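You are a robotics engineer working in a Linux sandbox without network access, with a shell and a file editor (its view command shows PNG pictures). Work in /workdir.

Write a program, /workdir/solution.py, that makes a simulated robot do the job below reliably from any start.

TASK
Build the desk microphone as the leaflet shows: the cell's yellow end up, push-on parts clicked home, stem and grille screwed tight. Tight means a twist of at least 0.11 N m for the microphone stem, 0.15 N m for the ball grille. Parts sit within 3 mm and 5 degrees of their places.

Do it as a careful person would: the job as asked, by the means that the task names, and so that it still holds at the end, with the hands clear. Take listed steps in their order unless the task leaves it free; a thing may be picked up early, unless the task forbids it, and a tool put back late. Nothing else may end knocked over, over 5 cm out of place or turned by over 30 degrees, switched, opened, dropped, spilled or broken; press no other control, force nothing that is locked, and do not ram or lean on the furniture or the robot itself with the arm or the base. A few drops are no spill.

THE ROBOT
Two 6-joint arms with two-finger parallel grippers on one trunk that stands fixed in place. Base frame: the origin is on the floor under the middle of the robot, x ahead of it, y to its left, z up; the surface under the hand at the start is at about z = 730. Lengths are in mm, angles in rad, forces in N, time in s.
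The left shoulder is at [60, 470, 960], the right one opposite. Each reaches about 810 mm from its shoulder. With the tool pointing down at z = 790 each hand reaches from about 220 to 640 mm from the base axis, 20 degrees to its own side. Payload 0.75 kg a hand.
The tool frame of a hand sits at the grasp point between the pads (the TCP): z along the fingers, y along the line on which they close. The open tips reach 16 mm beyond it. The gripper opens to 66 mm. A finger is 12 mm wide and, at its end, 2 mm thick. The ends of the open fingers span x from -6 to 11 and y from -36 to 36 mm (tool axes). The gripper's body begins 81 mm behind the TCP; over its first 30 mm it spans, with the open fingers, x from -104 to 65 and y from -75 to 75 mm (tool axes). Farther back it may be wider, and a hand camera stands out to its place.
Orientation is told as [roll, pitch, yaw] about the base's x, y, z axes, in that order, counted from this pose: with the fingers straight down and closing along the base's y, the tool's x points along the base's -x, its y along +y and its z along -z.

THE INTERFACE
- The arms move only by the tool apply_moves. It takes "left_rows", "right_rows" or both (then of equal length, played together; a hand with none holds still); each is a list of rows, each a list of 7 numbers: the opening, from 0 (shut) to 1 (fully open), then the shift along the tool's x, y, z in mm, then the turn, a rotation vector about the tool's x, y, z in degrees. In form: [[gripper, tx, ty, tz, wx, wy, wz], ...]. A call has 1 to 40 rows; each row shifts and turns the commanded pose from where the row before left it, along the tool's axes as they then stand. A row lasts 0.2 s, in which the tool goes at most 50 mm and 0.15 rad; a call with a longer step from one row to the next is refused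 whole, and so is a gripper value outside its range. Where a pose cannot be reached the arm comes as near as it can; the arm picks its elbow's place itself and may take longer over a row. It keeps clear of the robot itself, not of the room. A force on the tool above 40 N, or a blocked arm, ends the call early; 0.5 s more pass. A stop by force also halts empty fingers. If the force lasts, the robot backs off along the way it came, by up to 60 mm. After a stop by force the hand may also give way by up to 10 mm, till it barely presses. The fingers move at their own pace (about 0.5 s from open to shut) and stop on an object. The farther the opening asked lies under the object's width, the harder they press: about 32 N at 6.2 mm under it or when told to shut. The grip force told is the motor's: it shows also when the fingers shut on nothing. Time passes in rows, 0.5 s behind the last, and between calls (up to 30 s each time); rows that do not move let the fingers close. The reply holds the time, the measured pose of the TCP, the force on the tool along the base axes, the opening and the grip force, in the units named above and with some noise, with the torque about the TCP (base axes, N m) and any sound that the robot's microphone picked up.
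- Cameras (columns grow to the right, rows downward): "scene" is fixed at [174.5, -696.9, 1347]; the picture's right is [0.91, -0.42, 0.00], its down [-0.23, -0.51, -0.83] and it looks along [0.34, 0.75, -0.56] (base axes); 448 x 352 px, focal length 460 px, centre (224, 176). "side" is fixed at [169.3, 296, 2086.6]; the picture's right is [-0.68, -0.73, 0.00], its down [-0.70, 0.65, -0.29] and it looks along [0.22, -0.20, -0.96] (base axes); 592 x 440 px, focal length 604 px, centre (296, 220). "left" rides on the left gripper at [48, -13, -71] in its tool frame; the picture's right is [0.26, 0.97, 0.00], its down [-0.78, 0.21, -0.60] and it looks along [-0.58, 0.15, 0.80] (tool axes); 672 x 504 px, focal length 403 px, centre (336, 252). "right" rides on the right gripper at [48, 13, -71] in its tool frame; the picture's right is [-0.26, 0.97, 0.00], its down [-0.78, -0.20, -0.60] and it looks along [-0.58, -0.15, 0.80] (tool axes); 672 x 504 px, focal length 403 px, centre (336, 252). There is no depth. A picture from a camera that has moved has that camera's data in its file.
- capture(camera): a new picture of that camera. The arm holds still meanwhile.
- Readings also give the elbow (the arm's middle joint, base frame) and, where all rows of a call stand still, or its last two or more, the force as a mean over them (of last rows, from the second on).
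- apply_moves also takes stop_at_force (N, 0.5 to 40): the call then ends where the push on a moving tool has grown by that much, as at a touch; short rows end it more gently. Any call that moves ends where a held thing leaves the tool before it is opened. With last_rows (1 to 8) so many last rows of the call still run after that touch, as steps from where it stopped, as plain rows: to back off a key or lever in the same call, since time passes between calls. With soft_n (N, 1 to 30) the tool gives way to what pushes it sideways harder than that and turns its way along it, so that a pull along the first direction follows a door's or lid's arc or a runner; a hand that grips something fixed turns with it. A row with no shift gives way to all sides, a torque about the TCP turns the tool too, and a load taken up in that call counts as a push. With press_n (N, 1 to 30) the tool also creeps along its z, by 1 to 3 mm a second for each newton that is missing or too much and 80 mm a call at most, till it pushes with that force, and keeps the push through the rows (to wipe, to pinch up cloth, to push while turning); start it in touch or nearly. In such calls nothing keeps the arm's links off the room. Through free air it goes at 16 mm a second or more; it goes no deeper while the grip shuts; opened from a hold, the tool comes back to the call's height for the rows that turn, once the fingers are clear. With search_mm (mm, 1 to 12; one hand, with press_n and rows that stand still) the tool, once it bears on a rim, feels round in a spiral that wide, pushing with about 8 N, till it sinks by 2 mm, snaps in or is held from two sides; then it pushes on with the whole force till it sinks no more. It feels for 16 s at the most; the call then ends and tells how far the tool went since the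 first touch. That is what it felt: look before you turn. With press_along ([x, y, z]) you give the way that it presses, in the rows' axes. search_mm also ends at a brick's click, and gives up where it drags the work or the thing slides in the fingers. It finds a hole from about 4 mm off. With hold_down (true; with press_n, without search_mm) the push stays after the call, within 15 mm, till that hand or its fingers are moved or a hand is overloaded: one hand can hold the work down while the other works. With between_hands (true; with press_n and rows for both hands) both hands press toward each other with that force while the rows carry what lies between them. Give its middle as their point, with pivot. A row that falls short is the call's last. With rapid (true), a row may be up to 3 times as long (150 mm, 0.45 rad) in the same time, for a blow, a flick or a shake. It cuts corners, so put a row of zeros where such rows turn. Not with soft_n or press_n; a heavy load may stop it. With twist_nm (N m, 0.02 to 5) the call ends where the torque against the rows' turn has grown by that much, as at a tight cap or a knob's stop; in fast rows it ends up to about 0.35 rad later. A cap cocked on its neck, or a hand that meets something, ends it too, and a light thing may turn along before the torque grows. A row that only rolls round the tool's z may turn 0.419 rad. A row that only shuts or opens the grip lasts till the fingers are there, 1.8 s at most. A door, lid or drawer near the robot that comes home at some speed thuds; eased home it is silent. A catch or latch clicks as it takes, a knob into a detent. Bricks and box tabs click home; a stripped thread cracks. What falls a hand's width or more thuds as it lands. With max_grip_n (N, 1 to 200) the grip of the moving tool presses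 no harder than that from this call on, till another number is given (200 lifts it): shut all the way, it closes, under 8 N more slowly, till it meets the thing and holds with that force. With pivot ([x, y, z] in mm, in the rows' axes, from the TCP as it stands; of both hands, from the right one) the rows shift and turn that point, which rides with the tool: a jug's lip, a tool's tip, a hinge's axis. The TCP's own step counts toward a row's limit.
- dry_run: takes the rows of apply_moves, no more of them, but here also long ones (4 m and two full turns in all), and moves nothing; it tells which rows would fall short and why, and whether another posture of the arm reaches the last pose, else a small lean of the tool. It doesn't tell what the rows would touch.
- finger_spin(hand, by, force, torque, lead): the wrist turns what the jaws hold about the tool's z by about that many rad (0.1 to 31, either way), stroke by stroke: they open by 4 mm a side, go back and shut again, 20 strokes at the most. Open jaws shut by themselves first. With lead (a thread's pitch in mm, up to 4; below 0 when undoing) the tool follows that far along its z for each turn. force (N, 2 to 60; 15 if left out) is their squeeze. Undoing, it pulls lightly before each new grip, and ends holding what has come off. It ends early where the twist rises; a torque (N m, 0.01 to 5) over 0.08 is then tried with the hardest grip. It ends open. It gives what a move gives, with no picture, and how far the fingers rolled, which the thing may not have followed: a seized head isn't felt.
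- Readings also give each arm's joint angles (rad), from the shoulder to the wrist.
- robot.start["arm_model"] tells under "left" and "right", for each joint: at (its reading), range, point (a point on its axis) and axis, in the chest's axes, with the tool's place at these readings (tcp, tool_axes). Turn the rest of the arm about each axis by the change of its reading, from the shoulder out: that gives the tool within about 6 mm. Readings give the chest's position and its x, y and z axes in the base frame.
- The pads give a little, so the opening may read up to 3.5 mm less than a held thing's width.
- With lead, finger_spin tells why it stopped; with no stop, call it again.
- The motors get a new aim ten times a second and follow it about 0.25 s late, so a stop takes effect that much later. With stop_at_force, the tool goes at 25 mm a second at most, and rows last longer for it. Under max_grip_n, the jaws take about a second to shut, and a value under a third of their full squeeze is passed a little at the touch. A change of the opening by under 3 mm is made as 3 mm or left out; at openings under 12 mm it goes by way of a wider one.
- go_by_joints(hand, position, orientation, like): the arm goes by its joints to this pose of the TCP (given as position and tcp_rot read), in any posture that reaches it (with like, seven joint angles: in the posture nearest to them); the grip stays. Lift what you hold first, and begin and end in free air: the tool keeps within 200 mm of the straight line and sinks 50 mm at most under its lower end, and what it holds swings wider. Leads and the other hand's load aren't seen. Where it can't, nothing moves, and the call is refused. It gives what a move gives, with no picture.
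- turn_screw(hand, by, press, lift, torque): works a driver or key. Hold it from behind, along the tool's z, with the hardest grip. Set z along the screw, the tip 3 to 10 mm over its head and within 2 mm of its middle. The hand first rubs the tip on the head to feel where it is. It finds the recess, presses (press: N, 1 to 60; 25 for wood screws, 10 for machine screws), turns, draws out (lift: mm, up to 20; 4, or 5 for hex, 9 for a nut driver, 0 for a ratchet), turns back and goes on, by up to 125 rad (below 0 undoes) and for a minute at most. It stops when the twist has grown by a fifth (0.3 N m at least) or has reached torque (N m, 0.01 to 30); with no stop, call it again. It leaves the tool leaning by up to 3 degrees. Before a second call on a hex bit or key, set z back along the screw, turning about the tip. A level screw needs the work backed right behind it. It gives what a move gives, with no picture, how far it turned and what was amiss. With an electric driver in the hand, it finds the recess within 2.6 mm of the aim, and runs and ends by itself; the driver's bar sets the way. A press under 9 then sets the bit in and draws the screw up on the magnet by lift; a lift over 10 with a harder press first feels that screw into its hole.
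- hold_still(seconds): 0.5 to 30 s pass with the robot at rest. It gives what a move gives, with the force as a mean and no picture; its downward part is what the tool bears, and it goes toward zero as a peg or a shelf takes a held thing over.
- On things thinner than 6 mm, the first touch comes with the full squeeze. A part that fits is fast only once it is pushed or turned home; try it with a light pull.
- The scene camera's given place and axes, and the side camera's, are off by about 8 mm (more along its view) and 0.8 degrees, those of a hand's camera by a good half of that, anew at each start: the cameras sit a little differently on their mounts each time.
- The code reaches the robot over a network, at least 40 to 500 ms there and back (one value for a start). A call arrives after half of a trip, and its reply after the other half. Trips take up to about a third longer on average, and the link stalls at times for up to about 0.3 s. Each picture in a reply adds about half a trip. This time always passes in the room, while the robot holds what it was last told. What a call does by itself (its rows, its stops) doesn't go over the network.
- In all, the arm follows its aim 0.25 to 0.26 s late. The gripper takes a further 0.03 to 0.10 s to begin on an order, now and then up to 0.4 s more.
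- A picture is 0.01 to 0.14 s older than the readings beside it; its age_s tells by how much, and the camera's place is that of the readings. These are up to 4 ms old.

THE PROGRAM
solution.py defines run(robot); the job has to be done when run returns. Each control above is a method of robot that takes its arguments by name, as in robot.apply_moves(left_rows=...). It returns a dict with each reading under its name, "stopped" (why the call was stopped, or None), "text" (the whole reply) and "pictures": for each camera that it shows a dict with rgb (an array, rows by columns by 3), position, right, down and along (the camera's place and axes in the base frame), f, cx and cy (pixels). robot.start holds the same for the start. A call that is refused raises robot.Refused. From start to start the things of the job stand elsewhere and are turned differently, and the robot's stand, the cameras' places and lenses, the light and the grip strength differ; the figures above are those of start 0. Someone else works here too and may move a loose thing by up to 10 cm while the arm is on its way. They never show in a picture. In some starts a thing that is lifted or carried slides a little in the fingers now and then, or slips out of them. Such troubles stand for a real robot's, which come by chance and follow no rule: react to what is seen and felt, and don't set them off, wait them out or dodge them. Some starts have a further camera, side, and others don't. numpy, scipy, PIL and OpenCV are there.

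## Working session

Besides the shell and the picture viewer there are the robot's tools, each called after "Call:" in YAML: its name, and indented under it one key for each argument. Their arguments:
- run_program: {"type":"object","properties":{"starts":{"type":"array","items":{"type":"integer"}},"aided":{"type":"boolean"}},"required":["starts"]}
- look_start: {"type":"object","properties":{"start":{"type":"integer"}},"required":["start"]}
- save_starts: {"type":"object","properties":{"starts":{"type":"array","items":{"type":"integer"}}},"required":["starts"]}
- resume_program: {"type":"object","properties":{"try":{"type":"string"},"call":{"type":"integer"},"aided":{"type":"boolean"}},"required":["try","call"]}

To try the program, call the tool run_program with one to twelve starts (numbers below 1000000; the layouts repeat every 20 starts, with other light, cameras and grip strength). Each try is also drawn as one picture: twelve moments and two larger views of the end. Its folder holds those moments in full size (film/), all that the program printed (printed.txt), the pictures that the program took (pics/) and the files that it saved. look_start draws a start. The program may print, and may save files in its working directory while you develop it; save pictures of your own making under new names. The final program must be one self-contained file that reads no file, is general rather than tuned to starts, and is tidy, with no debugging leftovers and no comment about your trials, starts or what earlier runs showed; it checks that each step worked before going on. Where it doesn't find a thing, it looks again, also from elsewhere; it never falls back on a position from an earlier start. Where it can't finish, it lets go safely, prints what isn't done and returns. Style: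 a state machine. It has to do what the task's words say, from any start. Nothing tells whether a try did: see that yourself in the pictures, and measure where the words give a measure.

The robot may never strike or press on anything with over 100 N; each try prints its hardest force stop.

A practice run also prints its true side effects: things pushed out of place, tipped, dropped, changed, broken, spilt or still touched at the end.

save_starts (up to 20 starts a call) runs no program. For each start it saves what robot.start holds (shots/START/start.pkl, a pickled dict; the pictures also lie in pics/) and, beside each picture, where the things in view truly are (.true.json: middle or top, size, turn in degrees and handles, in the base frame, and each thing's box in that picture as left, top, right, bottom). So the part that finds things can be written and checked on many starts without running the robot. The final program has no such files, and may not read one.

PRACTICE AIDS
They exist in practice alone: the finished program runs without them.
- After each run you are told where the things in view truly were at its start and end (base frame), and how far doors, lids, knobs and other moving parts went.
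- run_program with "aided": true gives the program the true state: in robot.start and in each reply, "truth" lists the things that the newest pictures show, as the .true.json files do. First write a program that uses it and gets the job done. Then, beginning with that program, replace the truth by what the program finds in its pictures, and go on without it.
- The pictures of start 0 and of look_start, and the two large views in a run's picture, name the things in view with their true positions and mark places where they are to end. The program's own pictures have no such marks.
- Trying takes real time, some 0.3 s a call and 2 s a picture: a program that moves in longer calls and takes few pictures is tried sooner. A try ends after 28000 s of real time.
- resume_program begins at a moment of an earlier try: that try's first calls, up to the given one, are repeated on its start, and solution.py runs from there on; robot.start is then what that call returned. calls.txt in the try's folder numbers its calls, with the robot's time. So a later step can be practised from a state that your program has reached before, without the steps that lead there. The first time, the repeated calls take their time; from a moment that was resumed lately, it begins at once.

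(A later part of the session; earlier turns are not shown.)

```bash
cd /workdir; wc -l src/*.py; cat src/e_shapes.py src/f_things.py src/g_search.py
```

```text
  163 src/a_base.py
  236 src/b_arm.py
  114 src/c_view.py
   83 src/d_calib.py
  111 src/e_shapes.py
  117 src/f_things.py
  186 src/g_search.py
  121 src/h_space.py
  247 src/i_plan.py
  190 src/j_hands.py
  379 src/k_job.py
 1947 total


# ------------------------------------------------------------------ shapes

class Shape:
    """A solid of revolution about z.

    The outline runs from the bottom's middle outward, up and in again.  Each
    (radius, height, material) names the material of the strip that ends there.
    """
    GRAIN, MARGIN = 0.25, 2.0

    def __init__(self, *outline):
        self.outline = np.array([point[:2] for point in outline], float)
        self.materials = np.array([list(MATERIALS).index(point[2]) for point in outline[1:]])
        self.normals = unit(np.diff(self.outline, axis=0)[:, ::-1] * (1, -1))
        self.radius, self.height = self.outline.max(0)
        self.section = np.zeros(self.cell(self.outline.max(0) + self.MARGIN)[::-1], np.uint8)
        cv2.fillPoly(self.section, [self.cell(self.outline)], 1)
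        self.section = cv2.erode(self.section, np.ones((5, 5)))

    def cell(self, rz):
        return np.round((rz + (0, self.MARGIN)) / self.GRAIN).astype(np.int32)

    def width(self, height):
        return 2 * self.GRAIN * (np.flatnonzero(self.section[self.cell(vec(0, height))[1]]).max() + 2)

    def hides(self, points, eye):
        """Whether the solid lies between each point and the eye (all in the shape's axes)."""
        rays, middle = unit(eye - points), UP * self.height / 2
        along = np.sum((middle - points) * rays, -1)
        half = norm(vec(self.radius, self.height / 2)) ** 2 - norm(middle - points) ** 2 + along ** 2
        near = np.flatnonzero(half > 0)
        ends = np.maximum(along[near, None] + np.sqrt(half[near, None]) * (-1, 1), 0)
        steps = ends[:, :1] + np.diff(ends) * np.linspace(0, 1, 40) ** 2
        probes = points[near, None] + rays[near, None] * steps[..., None]
        cells = self.cell(np.stack([norm(probes[..., :2]), probes[..., 2]], -1))
        cells = np.clip(cells, 0, np.array(self.section.shape[::-1]) - 1)
        hidden = np.zeros(len(points), bool)
        hidden[near] = self.section[cells[..., 1], cells[..., 0]].any(1)
        return hidden

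    @functools.cache
    def skin(self, count):
        """Points spread evenly over the surface, with their normals and materials."""
        lengths = norm(np.diff(self.outline, axis=0))
        areas = np.pi * lengths * (self.outline[1:, 0] + self.outline[:-1, 0])
        where = np.interp((np.arange(count) + 0.5) / count, np.r_[0, np.cumsum(areas) / areas.sum()],
                          np.arange(len(self.outline)))
        strip, angle = where.astype(int), np.arange(count) * 2.39996
        rz = self.outline[strip] + np.diff(self.outline, axis=0)[strip] * (where - strip)[:, None]
        return revolve(rz, angle), revolve(self.normals[strip], angle), self.materials[strip]

    def edges(self, eye, spacing):
        """Points on, and directions of, the creases and outlines that face an eye."""
        def facing(strip, rz, angle):
            return np.sum(revolve(self.normals[strip], angle) * (eye - revolve(rz, angle)), -1) > 0

        points, directions = [], []
        for i, (a, b) in enumerate(zip(self.outline, self.outline[1:])):
            j = (i + 1) % len(self.normals)
            angle = np.arange(0, 2 * np.pi, spacing / max(b[0], 0.1)) if b[0] else np.zeros(0)
            sharp = self.normals[i] @ self.normals[j] < 0.75 or self.materials[i] != self.materials[j]
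            angle = angle[facing(i, b, angle) * 1 + facing(j, b, angle) == 1 if not sharp
                          else facing(i, b, angle) | facing(j, b, angle)]
            points.append(revolve(b, angle))
            directions.append(revolve(vec(1, 0), angle + np.pi / 2))
            out, up = self.normals[i]
            cosine = (a[0] - up * (eye[2] - a[1]) / out) / max(norm(eye[:2]), 1e-6) if out > 0 else 2
            if abs(cosine) < 1:
                count = int(norm(b - a) / spacing + 0.7)
                rz = a + (b - a) * (np.arange(count)[:, None] + 0.5) / max(count, 1)
                for angle in bearing(eye) + np.arccos(cosine) * vec(1, -1):
                    points.append(revolve(rz, np.full(count, angle)))
                    directions.append(revolve(unit(b - a), np.full(count, angle)))
        return np.vstack(points), np.vstack(directions)


def revolve(rz, angle):
    r, z = rz[..., 0], rz[..., 1]
    return np.stack([r * np.cos(angle), r * np.sin(angle), z + 0 * angle], -1)


def ball(radius, middle, degrees, material):
    return [(radius * np.cos(a), middle + radius * np.sin(a), material) for a in np.radians(degrees)]


SHAPES = {
    "cap": Shape((0, 0), (4.2, 0, "dark"), (11, 0, "green"), (11, 13.1, "green"), (9.4, 16, "green"),
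                 (0, 16, "green")),
    "knob": Shape((0, 0), (3.1, 0, "dark"), (10.9, 0, "grey"), (10.3, 13.5, "knurl"), (9.3, 16.5, "knurl"),
                  (8.5, 17, "knurl"), (0, 17, "mirror")),
    "stem": Shape((0, 0), (10.5, 0, "steel"), (10.5, 60, "steel"), (7.5, 60, "steel"), (7.5, 70.5, "steel"),
                  (6.2, 72, "steel"), (0, 72, "steel")),
    "barrel": Shape((0, 0), (7.7, 0, "dark"), (13.7, 0, "blue"), (15, 10, "blue"), (16, 60, "blue"),
                    (12.4, 60, "blue"), (12.4, 79, "steel"), (11, 80, "steel"), (9.4, 80, "steel"),
                    (9.4, 86.1, "steel"), (8.7, 87, "steel"), (7.4, 87, "steel"), (0, 87, "dark")),
    "cell": Shape((0, 0), (7, 0, "mirror"), (7, 36, "grey"), (7, 48.5, "yellow"), (0, 48.5, "yellow")),
    "ring": Shape((13, 0), (17.4, 0, "orange"), (17.4, 10, "orange"), (13, 10, "orange"), (13, 0, "orange")),
    "capsule": Shape((0, 1), (9.4, 1, "gilt"), (9.4, 0, "gilt"), (11.95, 0, "gilt"), (11.95, 23.9, "brass"),
                     (10.5, 27, "brass"), (9.7, 27, "brass"), (8.9, 28.9, "dark"), (0, 28.9, "slate")),
    "grille": Shape((0, 0), (16.5, 0, "steel"), (16.5, 13.3, "mirror"), *ball(24, 30.8, range(-38, 0, 9), "mesh"),
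                    (24.9, 29.8, "steel"), (24.9, 33, "steel"), (23.9, 33, "steel"),
                    *ball(24, 30.8, range(18, 91, 9), "mesh")),
    "base": Shape((0, 0), (70, 0, "dark"), (70, 13, "dark"), (67, 19, "slate"), (59.5, 24, "slate"),
                  (0, 24, "slate")),
    "stud": Shape((0, 0), (4.8, 0, "steel"), (4.8, 10, "steel"), (3.9, 11, "steel"), (3.9, 12, "white"),
                  (0, 12, "white")),
    "talk post": Shape((0, 0), (4, 0, "steel"), (4, 7, "steel"), (3, 8, "white"), (0, 8, "white")),
    "gain post": Shape((0, 1), (3, 1, "steel"), (3, 10, "steel"), (2, 11, "white"), (0, 11, "white")),
}


# ------------------------------------------------------------------ things

POSTS = {"stud": vec(22, 0, 24), "talk post": vec(-24, -28, 24), "gain post": vec(-24, 28, 24)}


class Thing:
    """A part at a pose: the middle of its bottom, and its axes with z toward its top."""

    def __init__(self, name, pose):
        self.name, self.shape, self.pose = name, SHAPES[name], pose

    def point(self, height):
        return self.pose.p + self.pose.R[:, 2] * height

    @property
    def middle(self):
        return self.point(self.shape.height / 2)

    @property
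    def pieces(self):
        p, R = self.pose
        posts = POSTS.items() if self.name == "base" else ()
        return [self] + [Thing(name, Pose(p + R @ place, R)) for name, place in posts]

    def move(self, pivot, motion):
        """Shifts by motion[:3] and turns by motion[3:] about the pivot."""
        R = turn(motion[3:])
        self.pose = Pose(pivot + motion[:3] + R @ (self.pose.p - pivot), R @ self.pose.R)


def pieces_of(things):
    return [piece for thing in things for piece in thing.pieces]


def in_sight(points, view, things):
    """Which points the view shows, with these things and the fingers in the way."""
    seen = view.shows(view.project(points))
    for piece in pieces_of(things):
        p, R = piece.pose
        seen[seen] = ~piece.shape.hides((points[seen] - p) @ R, (view.eye.p - p) @ R)
    return seen


def edges_in_sight(things, view, others):
    """Points on the things' visible edges, and the edges' normals in the picture (doubled angle)."""
    points, directions = [], []
    for piece in pieces_of(things):
        p, R = piece.pose
        spacing = norm(view.eye.p - piece.middle) / view.focal * np.clip(piece.shape.radius / 3, 2, 8)
        local = piece.shape.edges((view.eye.p - p) @ R, spacing)
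        points.append(p + local[0] @ R.T)
        directions.append(local[1] @ R.T)
    points, directions = np.vstack(points), np.vstack(directions)
    seen = in_sight(points, view, [*things, *others])
    du, dv = unit(view.project(points[seen] + directions[seen]) - view.project(points[seen])).T
    return points[seen], np.c_[dv * dv - du * du, -2 * du * dv]


def skin_of(things, count):
    """About `count` points on each piece: places, normals, materials, and weights that favour small patches."""
    skins = []
    for piece in pieces_of(things):
        points, normals, materials = piece.shape.skin(count if piece in things else count // 5)
        p, R = piece.pose
        skins.append((p + points @ R.T, normals @ R.T, materials, np.bincount(materials)[materials] ** -0.5))
    return [np.concatenate(column) for column in zip(*skins)]


def skin_in_sight(things, view, others):
    points, normals, materials, weights = skin_of(things, 200)
    weights = weights * np.sum(normals * unit(view.eye.p - points), -1)
    seen = (weights > 0) & ((materials != MIRROR) | (normals[:, 2] > 0.5))
    seen[seen] = in_sight(points[seen], view, [*things, *others])
    return points[seen], materials[seen], weights[seen]


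Match = namedtuple("Match", "edges colour count")       # shares of edges and colours met, edge points seen


def align(things, views, freedom, others=(), blurs=(4, 2, 1)):
    """Moves the things as one till their edges and colours meet those in the pictures.

    freedom: rows of likely motions, each a shift and a turn about the first thing's middle.
    """
    def local(points):
        return (points - pivot - (best @ freedom)[:3]) @ turn((best @ freedom)[3:])

    random, pivot, starts = np.random.default_rng(0), things[0].middle, [thing.pose for thing in things]
    best, spread = np.zeros(len(freedom)), np.eye(len(freedom))
    tint = 2 if any(thing.name == "grille" for thing in things) else 1      # its mesh is full of grey edges
    for blur in blurs:
        sights = [(view, *edges_in_sight(things, view, others), *skin_in_sight(things, view, others)) for view in views]
        sights = [(view, local(rim), normals, local(skin), materials, weights)
                  for view, rim, normals, skin, materials, weights in sights if len(rim) and len(skin)]
        count, weight = sum(len(sight[1]) for sight in sights), sum(sight[5].sum() for sight in sights)
        if count < 15:
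            return Match(0.0, 0.0, count)
        for _ in range(5):
            trials = np.vstack([best, random.multivariate_normal(best, spread, 50 * len(best))])
            motions = trials @ freedom
            turns = Rotation.from_rotvec(motions[:, 3:]).as_matrix().transpose(0, 2, 1)
            shifts, edges, colour = (pivot + motions[:, :3])[:, None], 0, 0
            for view, rim, normals, skin, materials, weights in sights:
                field = sample(view.edge_field(blur, tint), view.project(rim @ turns + shifts))
                edges = edges + np.einsum("tnc,nc->t", field, normals) / count
                colour = colour + view.likeness(view.project(skin @ turns + shifts), materials) @ weights / weight
            merit = min(0.5 * count, 100) * (edges + 0.7 * colour) - 0.5 * norm(trials) ** 2
            order = np.argsort(-merit)[:8 * len(best)]
            best, match = trials[order[0]], Match(edges[order[0]], colour[order[0]], count)
            spread = (trials[order] - best).T @ (trials[order] - best) / len(order)
        spread = spread * 4 + np.eye(len(best)) * 0.002
        for thing, start in zip(things, starts):
            thing.pose = start
            thing.move(pivot, best @ freedom)
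    return match


# ------------------------------------------------------------------ search

TRUNK_FRONT, TRUNK_LEVELS = 175.0, (780.0, 800.0, 820.0, 842.0)
LEAST_MERIT = {"base": 0.25, "cap": 0.22, "knob": 0.2, "stem": 0.12, "barrel": 0.13,
               "cell": 0.22, "ring": 0.22, "capsule": 0.17, "grille": 0.12}
GRID_STEP = 4.0
GRID = np.stack(np.meshgrid(np.arange(160, 720, GRID_STEP), np.arange(-600, 600, GRID_STEP), indexing="ij"), -1)


def grid_cell(points):
    cells = np.round((points[..., :2] - GRID[0, 0]) / GRID_STEP).astype(int)
    return tuple(np.moveaxis(np.clip(cells, 0, np.array(GRID.shape[:2]) - 1), -1, 0))


def lifted(places, z):
    return np.concatenate([places[..., :2], np.broadcast_to(z, places.shape[:-1])[..., None]], -1)


def seen_as(materials, views, points):
    """For each view: whether it shows these points in the colour of one of the materials."""
    pixels = [view.project(points) for view in views]
    return np.array([view.shows(uv) & (np.max([view.likeness(uv, m) for m in materials], 0) > 0.5)
                     for view, uv in zip(views, pixels)])


class Board:
    """What stays put: the mat's outline, the wooden fittings on it, the leaflet and the robot's trunk."""

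    def __init__(self, views, leaflet):
        self.leaflet = leaflet
        bare = cv2.morphologyEx(seen_as([MAT], views, lifted(GRID, BOARD_Z)).any(0).astype(np.uint8),
                                cv2.MORPH_OPEN, np.ones((2, 2)), anchor=(0, 0))
        _, labels, areas, _ = cv2.connectedComponentsWithStats(cv2.dilate(bare, np.ones((5, 5))))
        mat = (bare > 0) & (labels == 1 + np.argmax(areas[1:, cv2.CC_STAT_AREA]))
        inside = cv2.fillConvexPoly(bare * 0, cv2.convexHull(cv2.findNonZero(mat.astype(np.uint8))), 1)
        self.inset = GRID_STEP * (cv2.distanceTransform(inside, cv2.DIST_L2, 5)
                                  - cv2.distanceTransform(1 - inside, cv2.DIST_L2, 5))
        places = GRID[(self.inset > 12) & ~mat & ~self.behind_leaflet(GRID, 15)]
        columns = lifted(places[:, None] + np.zeros((8, 1)), BOARD_Z + 4.0 * np.arange(8))
        solid = np.cumprod(~seen_as([MAT], views, columns).any(0), 1) > 0
        votes = [seen_as(materials, views, columns[:, 1]).sum(0) for materials in ([WOOD], PART_MATERIALS)]
        wooden = votes[0] > votes[1]
        self.fittings = columns[wooden][solid[wooden]]
        sheet = np.stack(np.meshgrid(np.arange(-225, 226, 15) - leaflet[1], np.arange(0, 301, 15)), -1).reshape(-1, 2)
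        sheet = sheet_points(leaflet[0], sheet)
        self.stand = np.vstack([sheet, lifted(sheet[-31:] + 100 * EX, BOARD_Z)])
        trunk = list(itertools.product([TRUNK_FRONT], range(-600, 601, 15), TRUNK_LEVELS))
        self.points = np.vstack([self.fittings, self.stand, trunk])
        self.rim = lifted(GRID[(self.inset > GRID_STEP) & (self.inset < 7 * GRID_STEP)], BOARD_Z)

    def behind_leaflet(self, points, margin):
        offset = points[..., :2] - self.leaflet
        return (offset[..., 0] > -margin) & (np.abs(offset[..., 1]) < LEAFLET_SIZE[0] / 2 + margin)

    def level(self, points):
        return np.where(self.inset[grid_cell(points)] > -2 * GRID_STEP, BOARD_Z, TABLE_Z)


def attitudes(name):
    """The ways a part can rest: its axes, and the height of its middle over the ground."""
    shape, lying = SHAPES[name], np.radians(75 if name == "grille" else 90)
    count = 1 if name == "base" else 2 if name in ("stem", "barrel", "ring", "grille") else 3
    for tilt in (0, lying, np.pi)[:count]:
        lift = np.max((shape.outline - (0, shape.height / 2)) @ (np.sin(tilt), -np.cos(tilt)))
        for yaw in np.radians(range(0, 360, 15)) if tilt == lying else [0]:
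            yield rot_z(yaw) @ rot_y(tilt), lift


def resting_freedom(thing, shift, rise):
    """The likely errors in the pose of a thing that rests on something level."""
    freedom, axis = np.diag(vec(shift, shift, rise, 0, 0, shift / 30)), thing.pose.R[:, 2]
    if abs(axis[2]) < 0.5:
        freedom[3, 3:] = np.cross(UP, axis) * (0.03 if thing.name == "grille" else 0.01)
        return freedom[[0, 1, 2, 3, 5]]
    return freedom[[0, 1, 2, 5] if thing.name == "base" else [0, 1, 2]]


def leaning_freedom(thing, shift, play):
    """The likely errors in the pose of a thing that may lean about its foot."""
    lever = thing.middle - thing.point(2)
    return np.vstack([np.eye(3, 6) * shift, *(play * np.r_[np.cross(axis, lever), axis] for axis in (EX, EY))])


def merit(match):
    return match.edges * match.colour * match.count / (match.count + 30)


def prominence(shape, R, middles, views):
    """How well a shape's colours, and not those around it, show with its middle at each of these points."""
    points, normals, materials = shape.skin(70)
    weights, sums = np.bincount(materials)[materials] ** -0.5, np.zeros((2, 2, len(middles)))
    for view in views:
        near = np.flatnonzero((np.abs(view.project(middles) - view.centre) < view.centre + 40).all(-1))
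        facing = unit(view.eye.p - middles[near]) @ R @ normals.T
        for tally, push, weight in zip(sums, (0, 6), (facing, 0.35 - np.abs(facing))):
            place, point = np.nonzero(weight > 0)
            offsets = (points + normals * push - UP * shape.height / 2) @ R.T
            uv = view.project(middles[near[place]] + offsets[point])
            weight = weight[place, point] * weights[point] * view.shows(uv)
            tally += [np.bincount(near[place], w, len(middles))
                      for w in (weight * view.likeness(uv, materials[point]), weight)]
    inside, around = sums[:, 0] / (sums[:, 1] + vec(0.05, 0.002)[:, None] * weights.sum())
    return inside - 0.7 * around + 0.1 * (R[2, 2] > 0.9)


def candidates(name, views, grounds, most):
    """The distinct poses at these points of the ground in which the part stands out best: `most` of each attitude."""
    shape, found, chosen = SHAPES[name], [], {1: [], 0: [], -1: []}
    coarse = grounds[(grounds[:, :2] % (2 * GRID_STEP) == 0).all(1)]
    for R, lift in attitudes(name):
        best = coarse[np.argsort(-prominence(shape, R, coarse + UP * lift, views))[:12]]
        middles = grounds[(np.abs(grounds[:, None] - best) <= GRID_STEP).all(2).any(1)] + UP * lift
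        found += [(score, middle, R) for score, middle in zip(prominence(shape, R, middles, views), middles)
                  if score > 0.2]
    for _, middle, R in sorted(found, key=lambda entry: -entry[0]):
        alike = chosen[round(R[2, 2])]
        if len(alike) < most and all(norm(middle - other.middle) > shape.radius or R[:, 2] @ other.pose.R[:, 2] < 0.8
                                     for other in alike):
            alike.append(Thing(name, Pose(middle - R[:, 2] * shape.height / 2, R)))
    return sum(chosen.values(), [])


def turn_to_match(things, views, pivot):
    """Turns the base, with what is fitted on it, about a point till its colours are met best."""
    def colour(yaw):
        for thing, start in zip(things, starts):
            thing.pose = start
            thing.move(pivot, vec(0, 0, 0, 0, 0, yaw))
        skins = [(view, *skin_in_sight(things, view, [])) for view in views]
        return sum(view.likeness(view.project(points), materials) @ weights
                   for view, points, materials, weights in skins) / (sum(skin[3].sum() for skin in skins) + 1e-6)

    starts = [thing.pose for thing in things]
    colour(max(np.radians(range(0, 360, 5)), key=colour))


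def likely_grounds(name, views, board, others):
    """The points of the mat, the table or the base's top over which the part's colours show."""
    grounds, shape = lifted(GRID, board.level(GRID)), SHAPES[name]
    own = seen_as(set(shape.materials), views, grounds + UP * min(shape.radius, shape.height) * 0.8).sum(0)
    shown = np.sum([view.shows(view.project(grounds)) for view in views], 0)
    likely = cv2.dilate((3 * own > shown).astype(np.uint8), np.ones((9, 9) if name == "ring" else (3, 3))) > 0
    likely &= ~board.behind_leaflet(GRID, 8) & (board.inset > -130) & (GRID[..., 0] > GRID[board.inset > 0, 0].min())
    for base in (other for other in others if other.name == "base"):
        gap = norm(GRID - base.pose.p[:2]) - base.shape.radius
        grounds[gap < -7, 2] = base.point(base.shape.height)[2]
        likely = (gap < -7) | likely & (gap > 7)
    return grounds[likely]


def without(solids, views):
    """Copies of the views in which these clouds of points are masked."""
    views = [copy.copy(view) for view in views]
    for view, points in itertools.product(views, solids):
        ahead = (points - view.eye.p) @ view.eye.R[:, 2] > 40
        if ahead.any():
            view.cover(points[ahead])
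    return views


def search(name, views, board, others, guess=None, reach=np.inf, rigour=1.0):
    """Looks for a resting part, within reach of where it is guessed to be; None if nothing matches."""
    def rate(thing, shift, blurs):
        match = align([thing], views, resting_freedom(thing, shift, 2), others, blurs)
        levels = vec(board.level(thing.middle), BOARD_Z, BOARD_Z + SHAPES["base"].height)
        afloat = np.abs(skin_of([thing], 400)[0][:, 2].min() - levels).min()
        upright = thing.pose.R[2, 2]
        expected = guess is not None and abs(upright - guess.pose.R[2, 2]) < 0.3
        return merit(match) * (1 + 0.15 * upright + 0.2 * expected) / (1 + (max(0, afloat - 2.5) / 5) ** 2)

    unexplained = without([board.stand, *(skin_of([other], 200)[0] for other in others)], views)
    grounds = likely_grounds(name, unexplained, board, others)
    if guess:
        grounds = grounds[norm((grounds - guess.middle)[:, :2]) < reach]
    low = grounds[:, 2] <= BOARD_Z
    things = candidates(name, unexplained, grounds[low], 4) + candidates(name, views, grounds[~low], 1)
    things += [Thing(name, guess.pose)] if guess else []
    things = sorted(things, key=lambda thing: -rate(thing, 3.5, (4, 2, 1.5)))[:3]
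    for thing in [thing for thing in things if abs(thing.pose.R[2, 2]) < 0.5][:1]:
        things.append(Thing(name, thing.pose))
        things[-1].move(thing.middle, vec(0, 0, 0, 0, 0, np.pi))
    rating, best = max(((rate(thing, 1.5, (2, 1)), thing) for thing in things),
                       key=lambda entry: entry[0], default=(0, None))
    return best if rating > rigour * LEAST_MERIT[name] else None
```

```bash
cd /workdir; cat src/i_plan.py src/h_space.py
```

```text
# ---------------------------------------------------------------- planning

# The parts in the leaflet's order.  Levels are those of a part's bottom over its carrier's: where
# it meets the carrier, where it rests once it is led in, and where it is home.  Grips are heights
# on the part, for taking it standing and lying; the finger ends go past them by `bite`.  `slants`
# bound the hand's lean, in degrees, while it fits the part.
Part = namedtuple("Part", "carrier place meets rests home grips bite slants fixing")
PARTS = {
    "cap": Part("base", POSTS["talk post"][:2], 32.0, 26.0, 25.0, (9, 9), 5, (-42, 42), "click"),
    "knob": Part("base", POSTS["gain post"][:2], 35.3, 26.8, 25.5, (9, 9), 5, (-42, 42), "click"),
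    "stem": Part("base", POSTS["stud"][:2], 36.0, 29.0, 24.0, (51, 52), 6, (-6, 6), "screw"),
    "barrel": Part("stem", (0, 0), 72.0, 65.0, 60.0, (69, 53), 5, (-6, 6), "click"),
    "cell": Part("barrel", (0, 0), 87.0, 58.0, 44.0, (37, 38), 4, (-52, 52), "drop"),
    "ring": Part("barrel", (0, 0), 94.0, 60.0, 60.0, (7, 6), 3.5, (-37, 37), "drop"),
    "capsule": Part("barrel", (0, 0), 94.0, 81.5, 81.0, (16, 15), 5, (-42, 42), "click"),
    "grille": Part("barrel", (0, 0), 109.5, 74.2, 70.0, (31.4, 31.4), 7, (-52, -10), "screw"),
}
BASE_RADIUS, FINGER_ROOM = SHAPES["base"].radius, 16.0
LEANS = (0, -15, -25, -35, 20)           # degrees of pitch; below 0 the camera's side is the lower one

Grasp = namedtuple("Grasp", "cost arm point R tip opening")
Place = namedtuple("Place", "cost kind point R")         # where the grip goes: "seat", "stand" or "lay"
NOWHERE = Place(np.inf, None, None, None)


def cheapest(options, default=None):
    return min((option for option in options if option.cost < np.inf), key=lambda o: o.cost, default=default)


def slant(held):
    """How far, in degrees, the hand leans when the thing in it is upright."""
    return np.degrees(np.arctan2(held.pose.R[0, 2], -held.pose.R[2, 2]))


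def righting(held, direction=UP):
    """Tool axes, of yaw zero, that point the held thing's top in a direction."""
    return swing(DOWNWARD @ held.pose.R[:, 2], direction) @ DOWNWARD


class World:
    """Where things are, and what follows from that for grasps, places and ways."""

    def __init__(self, arms, board):
        self.arms, self.board = arms, board
        self.things, self.fitted, self.berth, self.builder = {}, ["base"], None, None
        self.tried = []         # the grasps that were aimed at since a thing was last picked up
        self.used = []          # the names of the things that were set down, and the spots

    @property
    def assembly(self):
        return [self.things[name] for name in self.fitted]

    @property
    def stud(self):
        return self.things["base"].pieces[1].pose.p

    @property
    def lean(self):
        """How far, in degrees, the barrel with all that it carries stands from upright."""
        return np.degrees(norm(self.things["barrel"].pose.R[:2, 2])) if "barrel" in self.fitted else 0.0

    def besides(self, *names):
        return [thing for name, thing in self.things.items() if name not in names]

    def partner(self, arm):
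        return self.arms[1 - self.arms.index(arm)]

    def seat(self, name, level):
        """The pose of a part that is at this level over its place."""
        part = PARTS[name]
        return placed(self.things[part.carrier].pose, Pose(vec(*part.place, level), np.eye(3)))

    def lies_apart(self, name):
        """Whether the part is known to be somewhere else than at its place."""
        return name in self.things and norm((self.things[name].middle - self.seat(name, 0).p)[:2]) > 8

    def mount(self, name):
        self.things[name] = Thing(name, self.seat(name, PARTS[name].home))
        self.fitted = self.fitted + [name] * (name not in self.fitted)

    def unmount(self, name):
        del self.things[name]
        self.fitted = self.fitted[:-1]

    def restack(self):
        """Puts all fitted parts exactly at their places on the base."""
        for name in self.fitted[1:]:
            self.mount(name)

    def shift_assembly(self, shift):
        for thing in self.assembly:
            thing.pose = Pose(thing.pose.p + at_height(shift, 0), thing.pose.R)

    def foreseen(self, name):
        """The world as it will be when this part's turn has come."""
        world = copy.copy(self)
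        world.things = {key: Thing(key, thing.pose) for key, thing in self.things.items()}
        world.shift_assembly(self.berth - self.stud)
        for earlier in itertools.takewhile(lambda other: other != name, PARTS):
            if earlier not in world.fitted:
                world.mount(earlier)
        return world

    def points(self, *without, axis=None):
        """Points on all obstacles, leaving out the named things and what lies about an upright axis."""
        clouds = [skin_of([thing], 400 if thing.name == "base" else 100)[0] for thing in self.besides(*without)]
        points = np.vstack([self.board.points, *clouds])
        return points if axis is None else points[norm((points - axis)[:, :2]) > 30]

    def space(self, arm, **leaving_out):
        points = np.vstack([self.points(**leaving_out), arm_points(self.partner(arm))])
        return Space(arm.chain, points, arm.width, arm.held)

    def reach(self, points, tip, opening, arms, leans=(*LEANS, -45), without=()):
        """The best way for an empty hand to put its tip at all these points, with the same axes."""
        obstacles, options = self.points(*without, axis=points[0]), []
        for arm, lean in itertools.product(arms, leans):
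            poses = [pose for point in points for pose in descent(point, tool_axes(pitch=lean), 25)]
            cost, R = Space(arm.chain, obstacles, opening).posture(poses, tip)
            radial = abs(unit(points[-1] - points[0]) @ unit(at_height(points[0] - arm.chain.shoulder, 0)))
            options.append(Grasp(cost + 0.4 * (lean / 35) ** 2 - radial, arm, points[0], R, tip, opening))
        if cheapest(options) is None:
            raise Trouble("the work is out of the hand's reach")
        return cheapest(options)

    def grasps(self, thing):
        """The ways to take a thing: for each arm and lean, the best yaw.  About a lying one the hand may also roll."""
        part, axis, points = PARTS[thing.name], thing.pose.R[:, 2], self.points(thing.name)
        lying = abs(axis[2]) < 0.5
        point = thing.point(part.grips[int(lying)])
        room = point[2] - prism_corners(thing)[:, 2].min()
        if self.board.level(point) < BOARD_Z:
            points = np.vstack([points, self.board.rim])
        leans = np.radians((19, 28, 40, -40, 0) if lying else LEANS if axis[2] > 0 else (40, -40))
        rolls = np.radians((0, 13, -13, 26, -26) if lying else (0,))
        for arm, spare in itertools.product(self.arms, (FINGER_ROOM, 9)):
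            opening = min(2 * thing.shape.radius + spare, FULL_OPENING)
            space = Space(arm.chain, points, opening)
            for lean, roll in itertools.product(leans, rolls):
                axes = turn(EX * roll) @ rot_y(lean) @ DOWNWARD
                bite = min(part.bite, (room - 1.5 - np.abs(axes[2, :2]) @ (5, opening / 2)) / -axes[2, 2])
                if roll and bite < 2:
                    continue
                tip = vec(0.5 if part.fixing == "screw" and not lying else 3, 0, FINGER_END - bite)
                for yaws in [[np.degrees(bearing(axis * end))] for end in (1, -1)] if lying else [range(0, 360, 15)]:
                    cost, R = space.posture(descent(point, axes), tip, yaws)
                    repeats = sum(old.arm is arm and norm(rotvec(old.R.T @ R)) < 0.3 for old in self.tried)
                    cost += 1.07 * lean ** 2 + 40 * abs(roll) + 0.1 * (FINGER_ROOM - spare) + 3 * max(0, repeats - 1)
                    yield Grasp(cost, arm, point, R, tip, opening)

    def plan(self, thing, kinds=("seat", "stand", "lay")):
        """The grasp that gets a thing furthest along, with the whole cost; None if there is none."""
        best, sequels = None, {}
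        for grasp in sorted(self.grasps(thing), key=lambda grasp: grasp.cost):
            limit = best.cost if best else np.inf
            if grasp.cost >= limit:
                break
            held = Thing(thing.name, relative(Pose(grasp.point - grasp.R @ grasp.tip, grasp.R), thing.pose))
            place = self.destination(grasp.arm, held, grasp.tip, kinds, limit - grasp.cost, sequels)
            best = cheapest([grasp._replace(cost=grasp.cost + place.cost), *filter(None, [best])])
        return best

    def destination(self, arm, held, tip, kinds, limit=np.inf, sequels=None):
        """The best place for a thing held at `tip`: its seat, or a spot to take it from anew."""
        name, part, shape = held.name, PARTS[held.name], held.shape
        grip, opening = (tip - held.pose.p) @ held.pose.R[:, 2], min(2 * shape.radius + FINGER_ROOM, FULL_OPENING)
        best, sequels = NOWHERE, {} if sequels is None else sequels
        if "seat" in kinds and part.slants[0] < slant(held) < part.slants[1]:
            point = self.seat(name, part.rests + grip).p
            space = Space(arm.chain, self.points(name, axis=point), opening)
            cost, R = space.posture(descent(point, righting(held), part.meets - part.rests + 10), tip)
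            best = Place(cost, "seat", point, R)
        axis = DOWNWARD @ held.pose.R[:, 2]
        level = vec(np.copysign(0.97, axis[0]), 0, np.clip(axis[2], -0.26, 0.26) * (axis[2] < -0.7))
        tilt = np.radians(np.clip(abs(slant(held)) - 36, 0, 16)) * (grip < 35)      # a squat part rights itself
        rests = (("stand", 3, vec(np.copysign(np.sin(tilt), axis[0]), 0, np.cos(tilt)), grip + shape.radius * tilt),
                 ("lay", 12, unit(level), shape.radius + 2))
        for kind, penalty, direction, height in rests:
            if kind not in kinds or axis @ direction < 0.3 or min(best.cost, limit) < penalty:
                continue
            space = Space(arm.chain, self.points(name), opening)
            for nuisance, spot in self.spots(arm, held):
                if penalty + nuisance >= min(best.cost, limit):
                    break
                poses = descent(spot + UP * height, righting(held, direction))
                if kind == "lay":
                    poses += descent(poses[0].p, tool_axes(pitch=28, yaw=np.degrees(bearing(direction))))
                cost, R = space.posture(poses, tip)
                cost += penalty + nuisance
                if kind == "stand" and cost < min(best.cost, limit):
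                    if tuple(spot) not in sequels:
                        sequels[tuple(spot)] = self.foreseen(name).plan(Thing(name, Pose(spot, np.eye(3))), ["seat"])
                    cost += sequels[tuple(spot)].cost if sequels[tuple(spot)] else np.inf
                best = cheapest([best, Place(cost, kind, spot + UP * height, R)], NOWHERE)
        return best

    def spots(self, arm, thing):
        """Free places on the mat, well apart, with the nuisance of using each, least first."""
        places, base = GRID[::3, ::3][self.board.inset[::3, ::3] > 35], self.things["base"].pose.p[:2]
        gap = cKDTree(self.points(thing.name)[:, :2]).query(places)[0] - thing.shape.radius
        lane = segment_distance(places, base, base + (self.berth - self.stud)[:2]) - thing.shape.radius
        own, builder = (norm(places - one.chain.shoulder[:2]) for one in (arm, self.builder))
        fitter = builder if PARTS[thing.name].slants[0] > -10 else np.minimum(own, builder)
        apart = norm(places - self.berth[:2])
        nuisance = (np.maximum(0, 80 - gap) / 40) ** 2 + np.abs(apart - 170) / 150 \
            + np.maximum(0, own - 520) / 150 + np.maximum(0, fitter - 480) / 50
        nuisance += 2 * sum(norm(places - spot[:2]) < 40 for name, spot in self.used if name == thing.name)
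        usable, chosen = (gap > 25) & (lane > BASE_RADIUS + 28) & (apart > 115), []
        for i in sorted(np.flatnonzero(usable), key=lambda i: nuisance[i]):
            if len(chosen) < 24 and all(norm(places[i] - spot[:2]) > 45 for _, spot in chosen):
                chosen.append((nuisance[i], at_height(places[i], BOARD_Z)))
        return chosen

    def in_lane(self, points, shifts):
        """For each shift of the base, whether it would come near any of these points."""
        base, points = self.things["base"].pose.p[:2], points[:, None, :2]
        near = segment_distance(points, base, base + shifts[:, :2]) < BASE_RADIUS + 20
        return (near & (np.sum((points - base) * shifts[:, :2], -1) > 0)).any(0)

    def choose_berth(self):
        """Where the stud is to be, so that the builder's hand can stand upright over it and the other can help."""
        long_parts = [thing for thing in self.besides() if thing.name in ("stem", "barrel")]
        self.builder = min(self.arms, key=lambda arm: sum(norm(t.middle - arm.chain.shoulder) for t in long_parts))
        centres = GRID[::2, ::2][(self.board.inset[::2, ::2] >= BASE_RADIUS) & (GRID[::2, ::2, 0] > TRUNK_FRONT + 85)]
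        shifts = np.vstack([np.zeros(2), centres - self.things["base"].pose.p[:2]])
        studs = self.stud[:2] + shifts
        near, far = (norm(studs - arm.chain.shoulder[:2]) for arm in (self.builder, self.partner(self.builder)))
        shifts, studs, near, far = (values[(near < 525) & (far < 660)] for values in (shifts, studs, near, far))
        cost = np.maximum(0, near - 495) / 25 + np.maximum(0, far - 540) / 60 + norm(shifts) / 300
        cost += np.where(self.in_lane(self.board.fittings, shifts), np.inf, 0.5 * (norm(shifts) > 0))
        for thing in self.besides(*self.fitted):
            cost += 1.5 * self.in_lane(skin_of([thing], 60)[0], shifts)
            cost += np.clip((130 - norm(studs - thing.middle[:2])) / 60, 0, 0.5)
        if not np.isfinite(cost).any():
            raise Trouble("there is no place for the base within reach of both hands")
        self.berth = at_height(studs[np.argmin(cost)], self.stud[2])

    def blocker(self):
        """A loose part that is in the base's way, or could not be taken once the base is at its berth."""
        for thing in sorted(self.besides(*self.fitted), key=lambda thing: list(PARTS).index(thing.name)):
            crowded = norm((thing.middle - self.berth)[:2]) < 160
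            if (self.in_lane(skin_of([thing], 60)[0], (self.berth - self.stud)[None])[0]
                    or crowded and self.foreseen(thing.name).plan(thing) is None):
                return thing.name
        return None


# -------------------------------------------------------------- free space

FOREARM_RADIUS = 45.0
PARK = (250, 420, 1020, 0, 0, -15)


def left_or_mirrored(arm, x, y, z, roll, pitch, yaw):
    """The joints for a TCP pose given for the left arm, which the right one mirrors."""
    mirror = -arm.chain.sign
    return arm.chain.joints(vec(x, mirror * y, z), tool_axes(mirror * roll, pitch, mirror * yaw))


def segment_distance(points, a, b):
    share = np.sum((points - a) * (b - a), -1) / (norm(b - a) ** 2 + 1e-9)
    return norm(points - a - np.clip(share, 0, 1)[..., None] * (b - a))


def hand_corners(opening):
    """The corners of convex solids that enclose the fingers, the camera, the gripper's two parts and the wrist."""
    fingers = np.vstack([finger_corners(opening, depth) * (1, side, 1) for depth in (0, 97) for side in (1, -1)])
    boxes = (((28, 68), (-34, 34), (-95, -57)), ((-36, 32), (-76, 76), (-125, -81)),
             ((-104, -30), (-38, 38), (-145, -92)), ((-45, 45), (-45, 45), (-240, -125)))
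    return [fingers, *(np.array(list(itertools.product(*box)), float) for box in boxes)]


def prism_corners(thing):
    ends = [revolve(vec(thing.shape.radius * 1.05, z), np.arange(8) * np.pi / 4) for z in (0, thing.shape.height)]
    return thing.pose.p + np.vstack(ends) @ thing.pose.R.T


def arm_points(arm, rolls=(0,)):
    """Points on an arm's hand, at these further rolls of the wrist, and on its forearm."""
    (p, R), joints, _ = arm.chain.links(arm.q)
    hand = np.vstack([np.linspace(a, b, 4) for corners in hand_corners(arm.width)
                      for a, b in itertools.combinations(corners[ConvexHull(corners).vertices], 2)])
    forearm = np.linspace(joints[2], joints[3], 10)[:, None] + FOREARM_RADIUS * np.vstack([np.eye(3), -np.eye(3)])
    return np.vstack([*(p + hand @ (R @ rot_z(roll)).T for roll in rolls), *forearm])


def descent(point, R, height=40):
    """The poses at both ends of a way straight down onto a point."""
    return [Pose(point, R), Pose(point + UP * height, R)]


def strain(q):
    """How badly a posture lends itself to fine steering."""
    if not within_limits(q, 0.2) or q[2] < 0.7 or q[4] < 0.3:
        return np.inf
    return 6 * max(0, 1.2 - q[2]) ** 2 + 4 * max(0, 0.8 - q[4]) ** 2 + 0.15 * q[3] ** 2 + 0.03 * q[5] ** 2


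class Space:
    """The room that an arm has among some points, at an opening of its fingers and with what they hold."""

    def __init__(self, chain, points, opening, held=None):
        self.chain, self.points = chain, points
        self.corners = hand_corners(opening) + ([prism_corners(held)] if held else [])
        self.planes = [np.unique(ConvexHull(corners).equations.round(5), axis=0) for corners in self.corners]

    def clearance(self, q, skim=0.0):
        """The least gap; the fingers and what they hold may be nearer to the mat by `skim`."""
        (p, R), joints, _ = self.chain.links(q)
        local = (self.points - p) @ R
        local = local[norm(local + 70 * UP) < 240]
        gaps = [np.min(np.max(local @ planes[:, :3].T + planes[:, 3], 1), initial=99) for planes in self.planes]
        heights = [p[2] + np.min(corners @ R[2]) - BOARD_Z + allowance
                   for corners, allowance in zip(self.corners, (skim, 0, 0, 0, 0, skim))]
        return min(*gaps, *heights, segment_distance(self.points, joints[2], joints[3]).min() - FOREARM_RADIUS)

    def posture(self, poses, tip, yaws=range(0, 360, 15)):
        """The least cost of putting the tip at all these poses, turned by one yaw, and the first one's axes."""
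        options = []
        for yaw in map(rot_z, np.radians(yaws)):
            postures = [self.chain.joints(p - yaw @ R @ tip, yaw @ R) for p, R in poses]
            options.append((max(map(strain, postures)), yaw @ poses[0].R, postures))
        best = (np.inf, poses[0].R)
        for cost, axes, postures in sorted(options, key=lambda option: option[0]):
            if cost >= best[0]:
                break
            gap = min(self.clearance(q, 35) for q in postures)
            cost += 3 * max(0, 1 - gap / 25) ** 2 if gap > 3 else np.inf
            best = min(best, (cost, axes), key=lambda option: option[0])
        return best

    def raised(self, q, height):
        """The posture with the same tool axes higher up, drawn toward the shoulder if need be."""
        p, R = self.chain.tool(q)
        for pull in range(0, 200, 20):
            higher = self.chain.joints(p + UP * height + pull * unit(at_height(self.chain.shoulder - p, 0)), R)
            if within_limits(higher, 0.05) and higher[2] > min(q[2], 0.7) - 0.05 and norm(higher - q) < 1.5:
                return higher
        return q

    def route(self, start, end, park):
        """Joint stops of the shortest way, of a few raised ones, that keeps its distance."""
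        def shortfall(stops):
            worst = 0.0
            for a, b in zip([start, *stops], stops):
                for q in np.linspace(a, b, int(np.abs(b - a) @ vec(22, 22, 16, 9, 9, 5)) + 2)[1:]:
                    p = self.chain.tool(q).p
                    wanted = min(30, *(gap + norm(p - place) / 4 for gap, place in ends)) - 5
                    worst = max(worst, wanted - self.clearance(q))
                    if worst > least:
                        return worst
            return worst

        ends = [(self.clearance(q), self.chain.tool(q).p) for q in (start, end)]
        least, best = 12.0, None
        for via in ([], [park]):
            for up, down in sorted(itertools.product((0, 50, 110, 180), repeat=2), key=sum):
                stops = [self.raised(start, up)] * (up > 0) + via + [self.raised(end, down)] * (down > 0) + [end]
                lack = shortfall(stops)
                if lack <= 0:
                    return stops
                if lack < least:
                    least, best = lack, stops
        if best is None:
            raise Trouble(f"the {self.chain.side} arm has no clear way")
        return best
```

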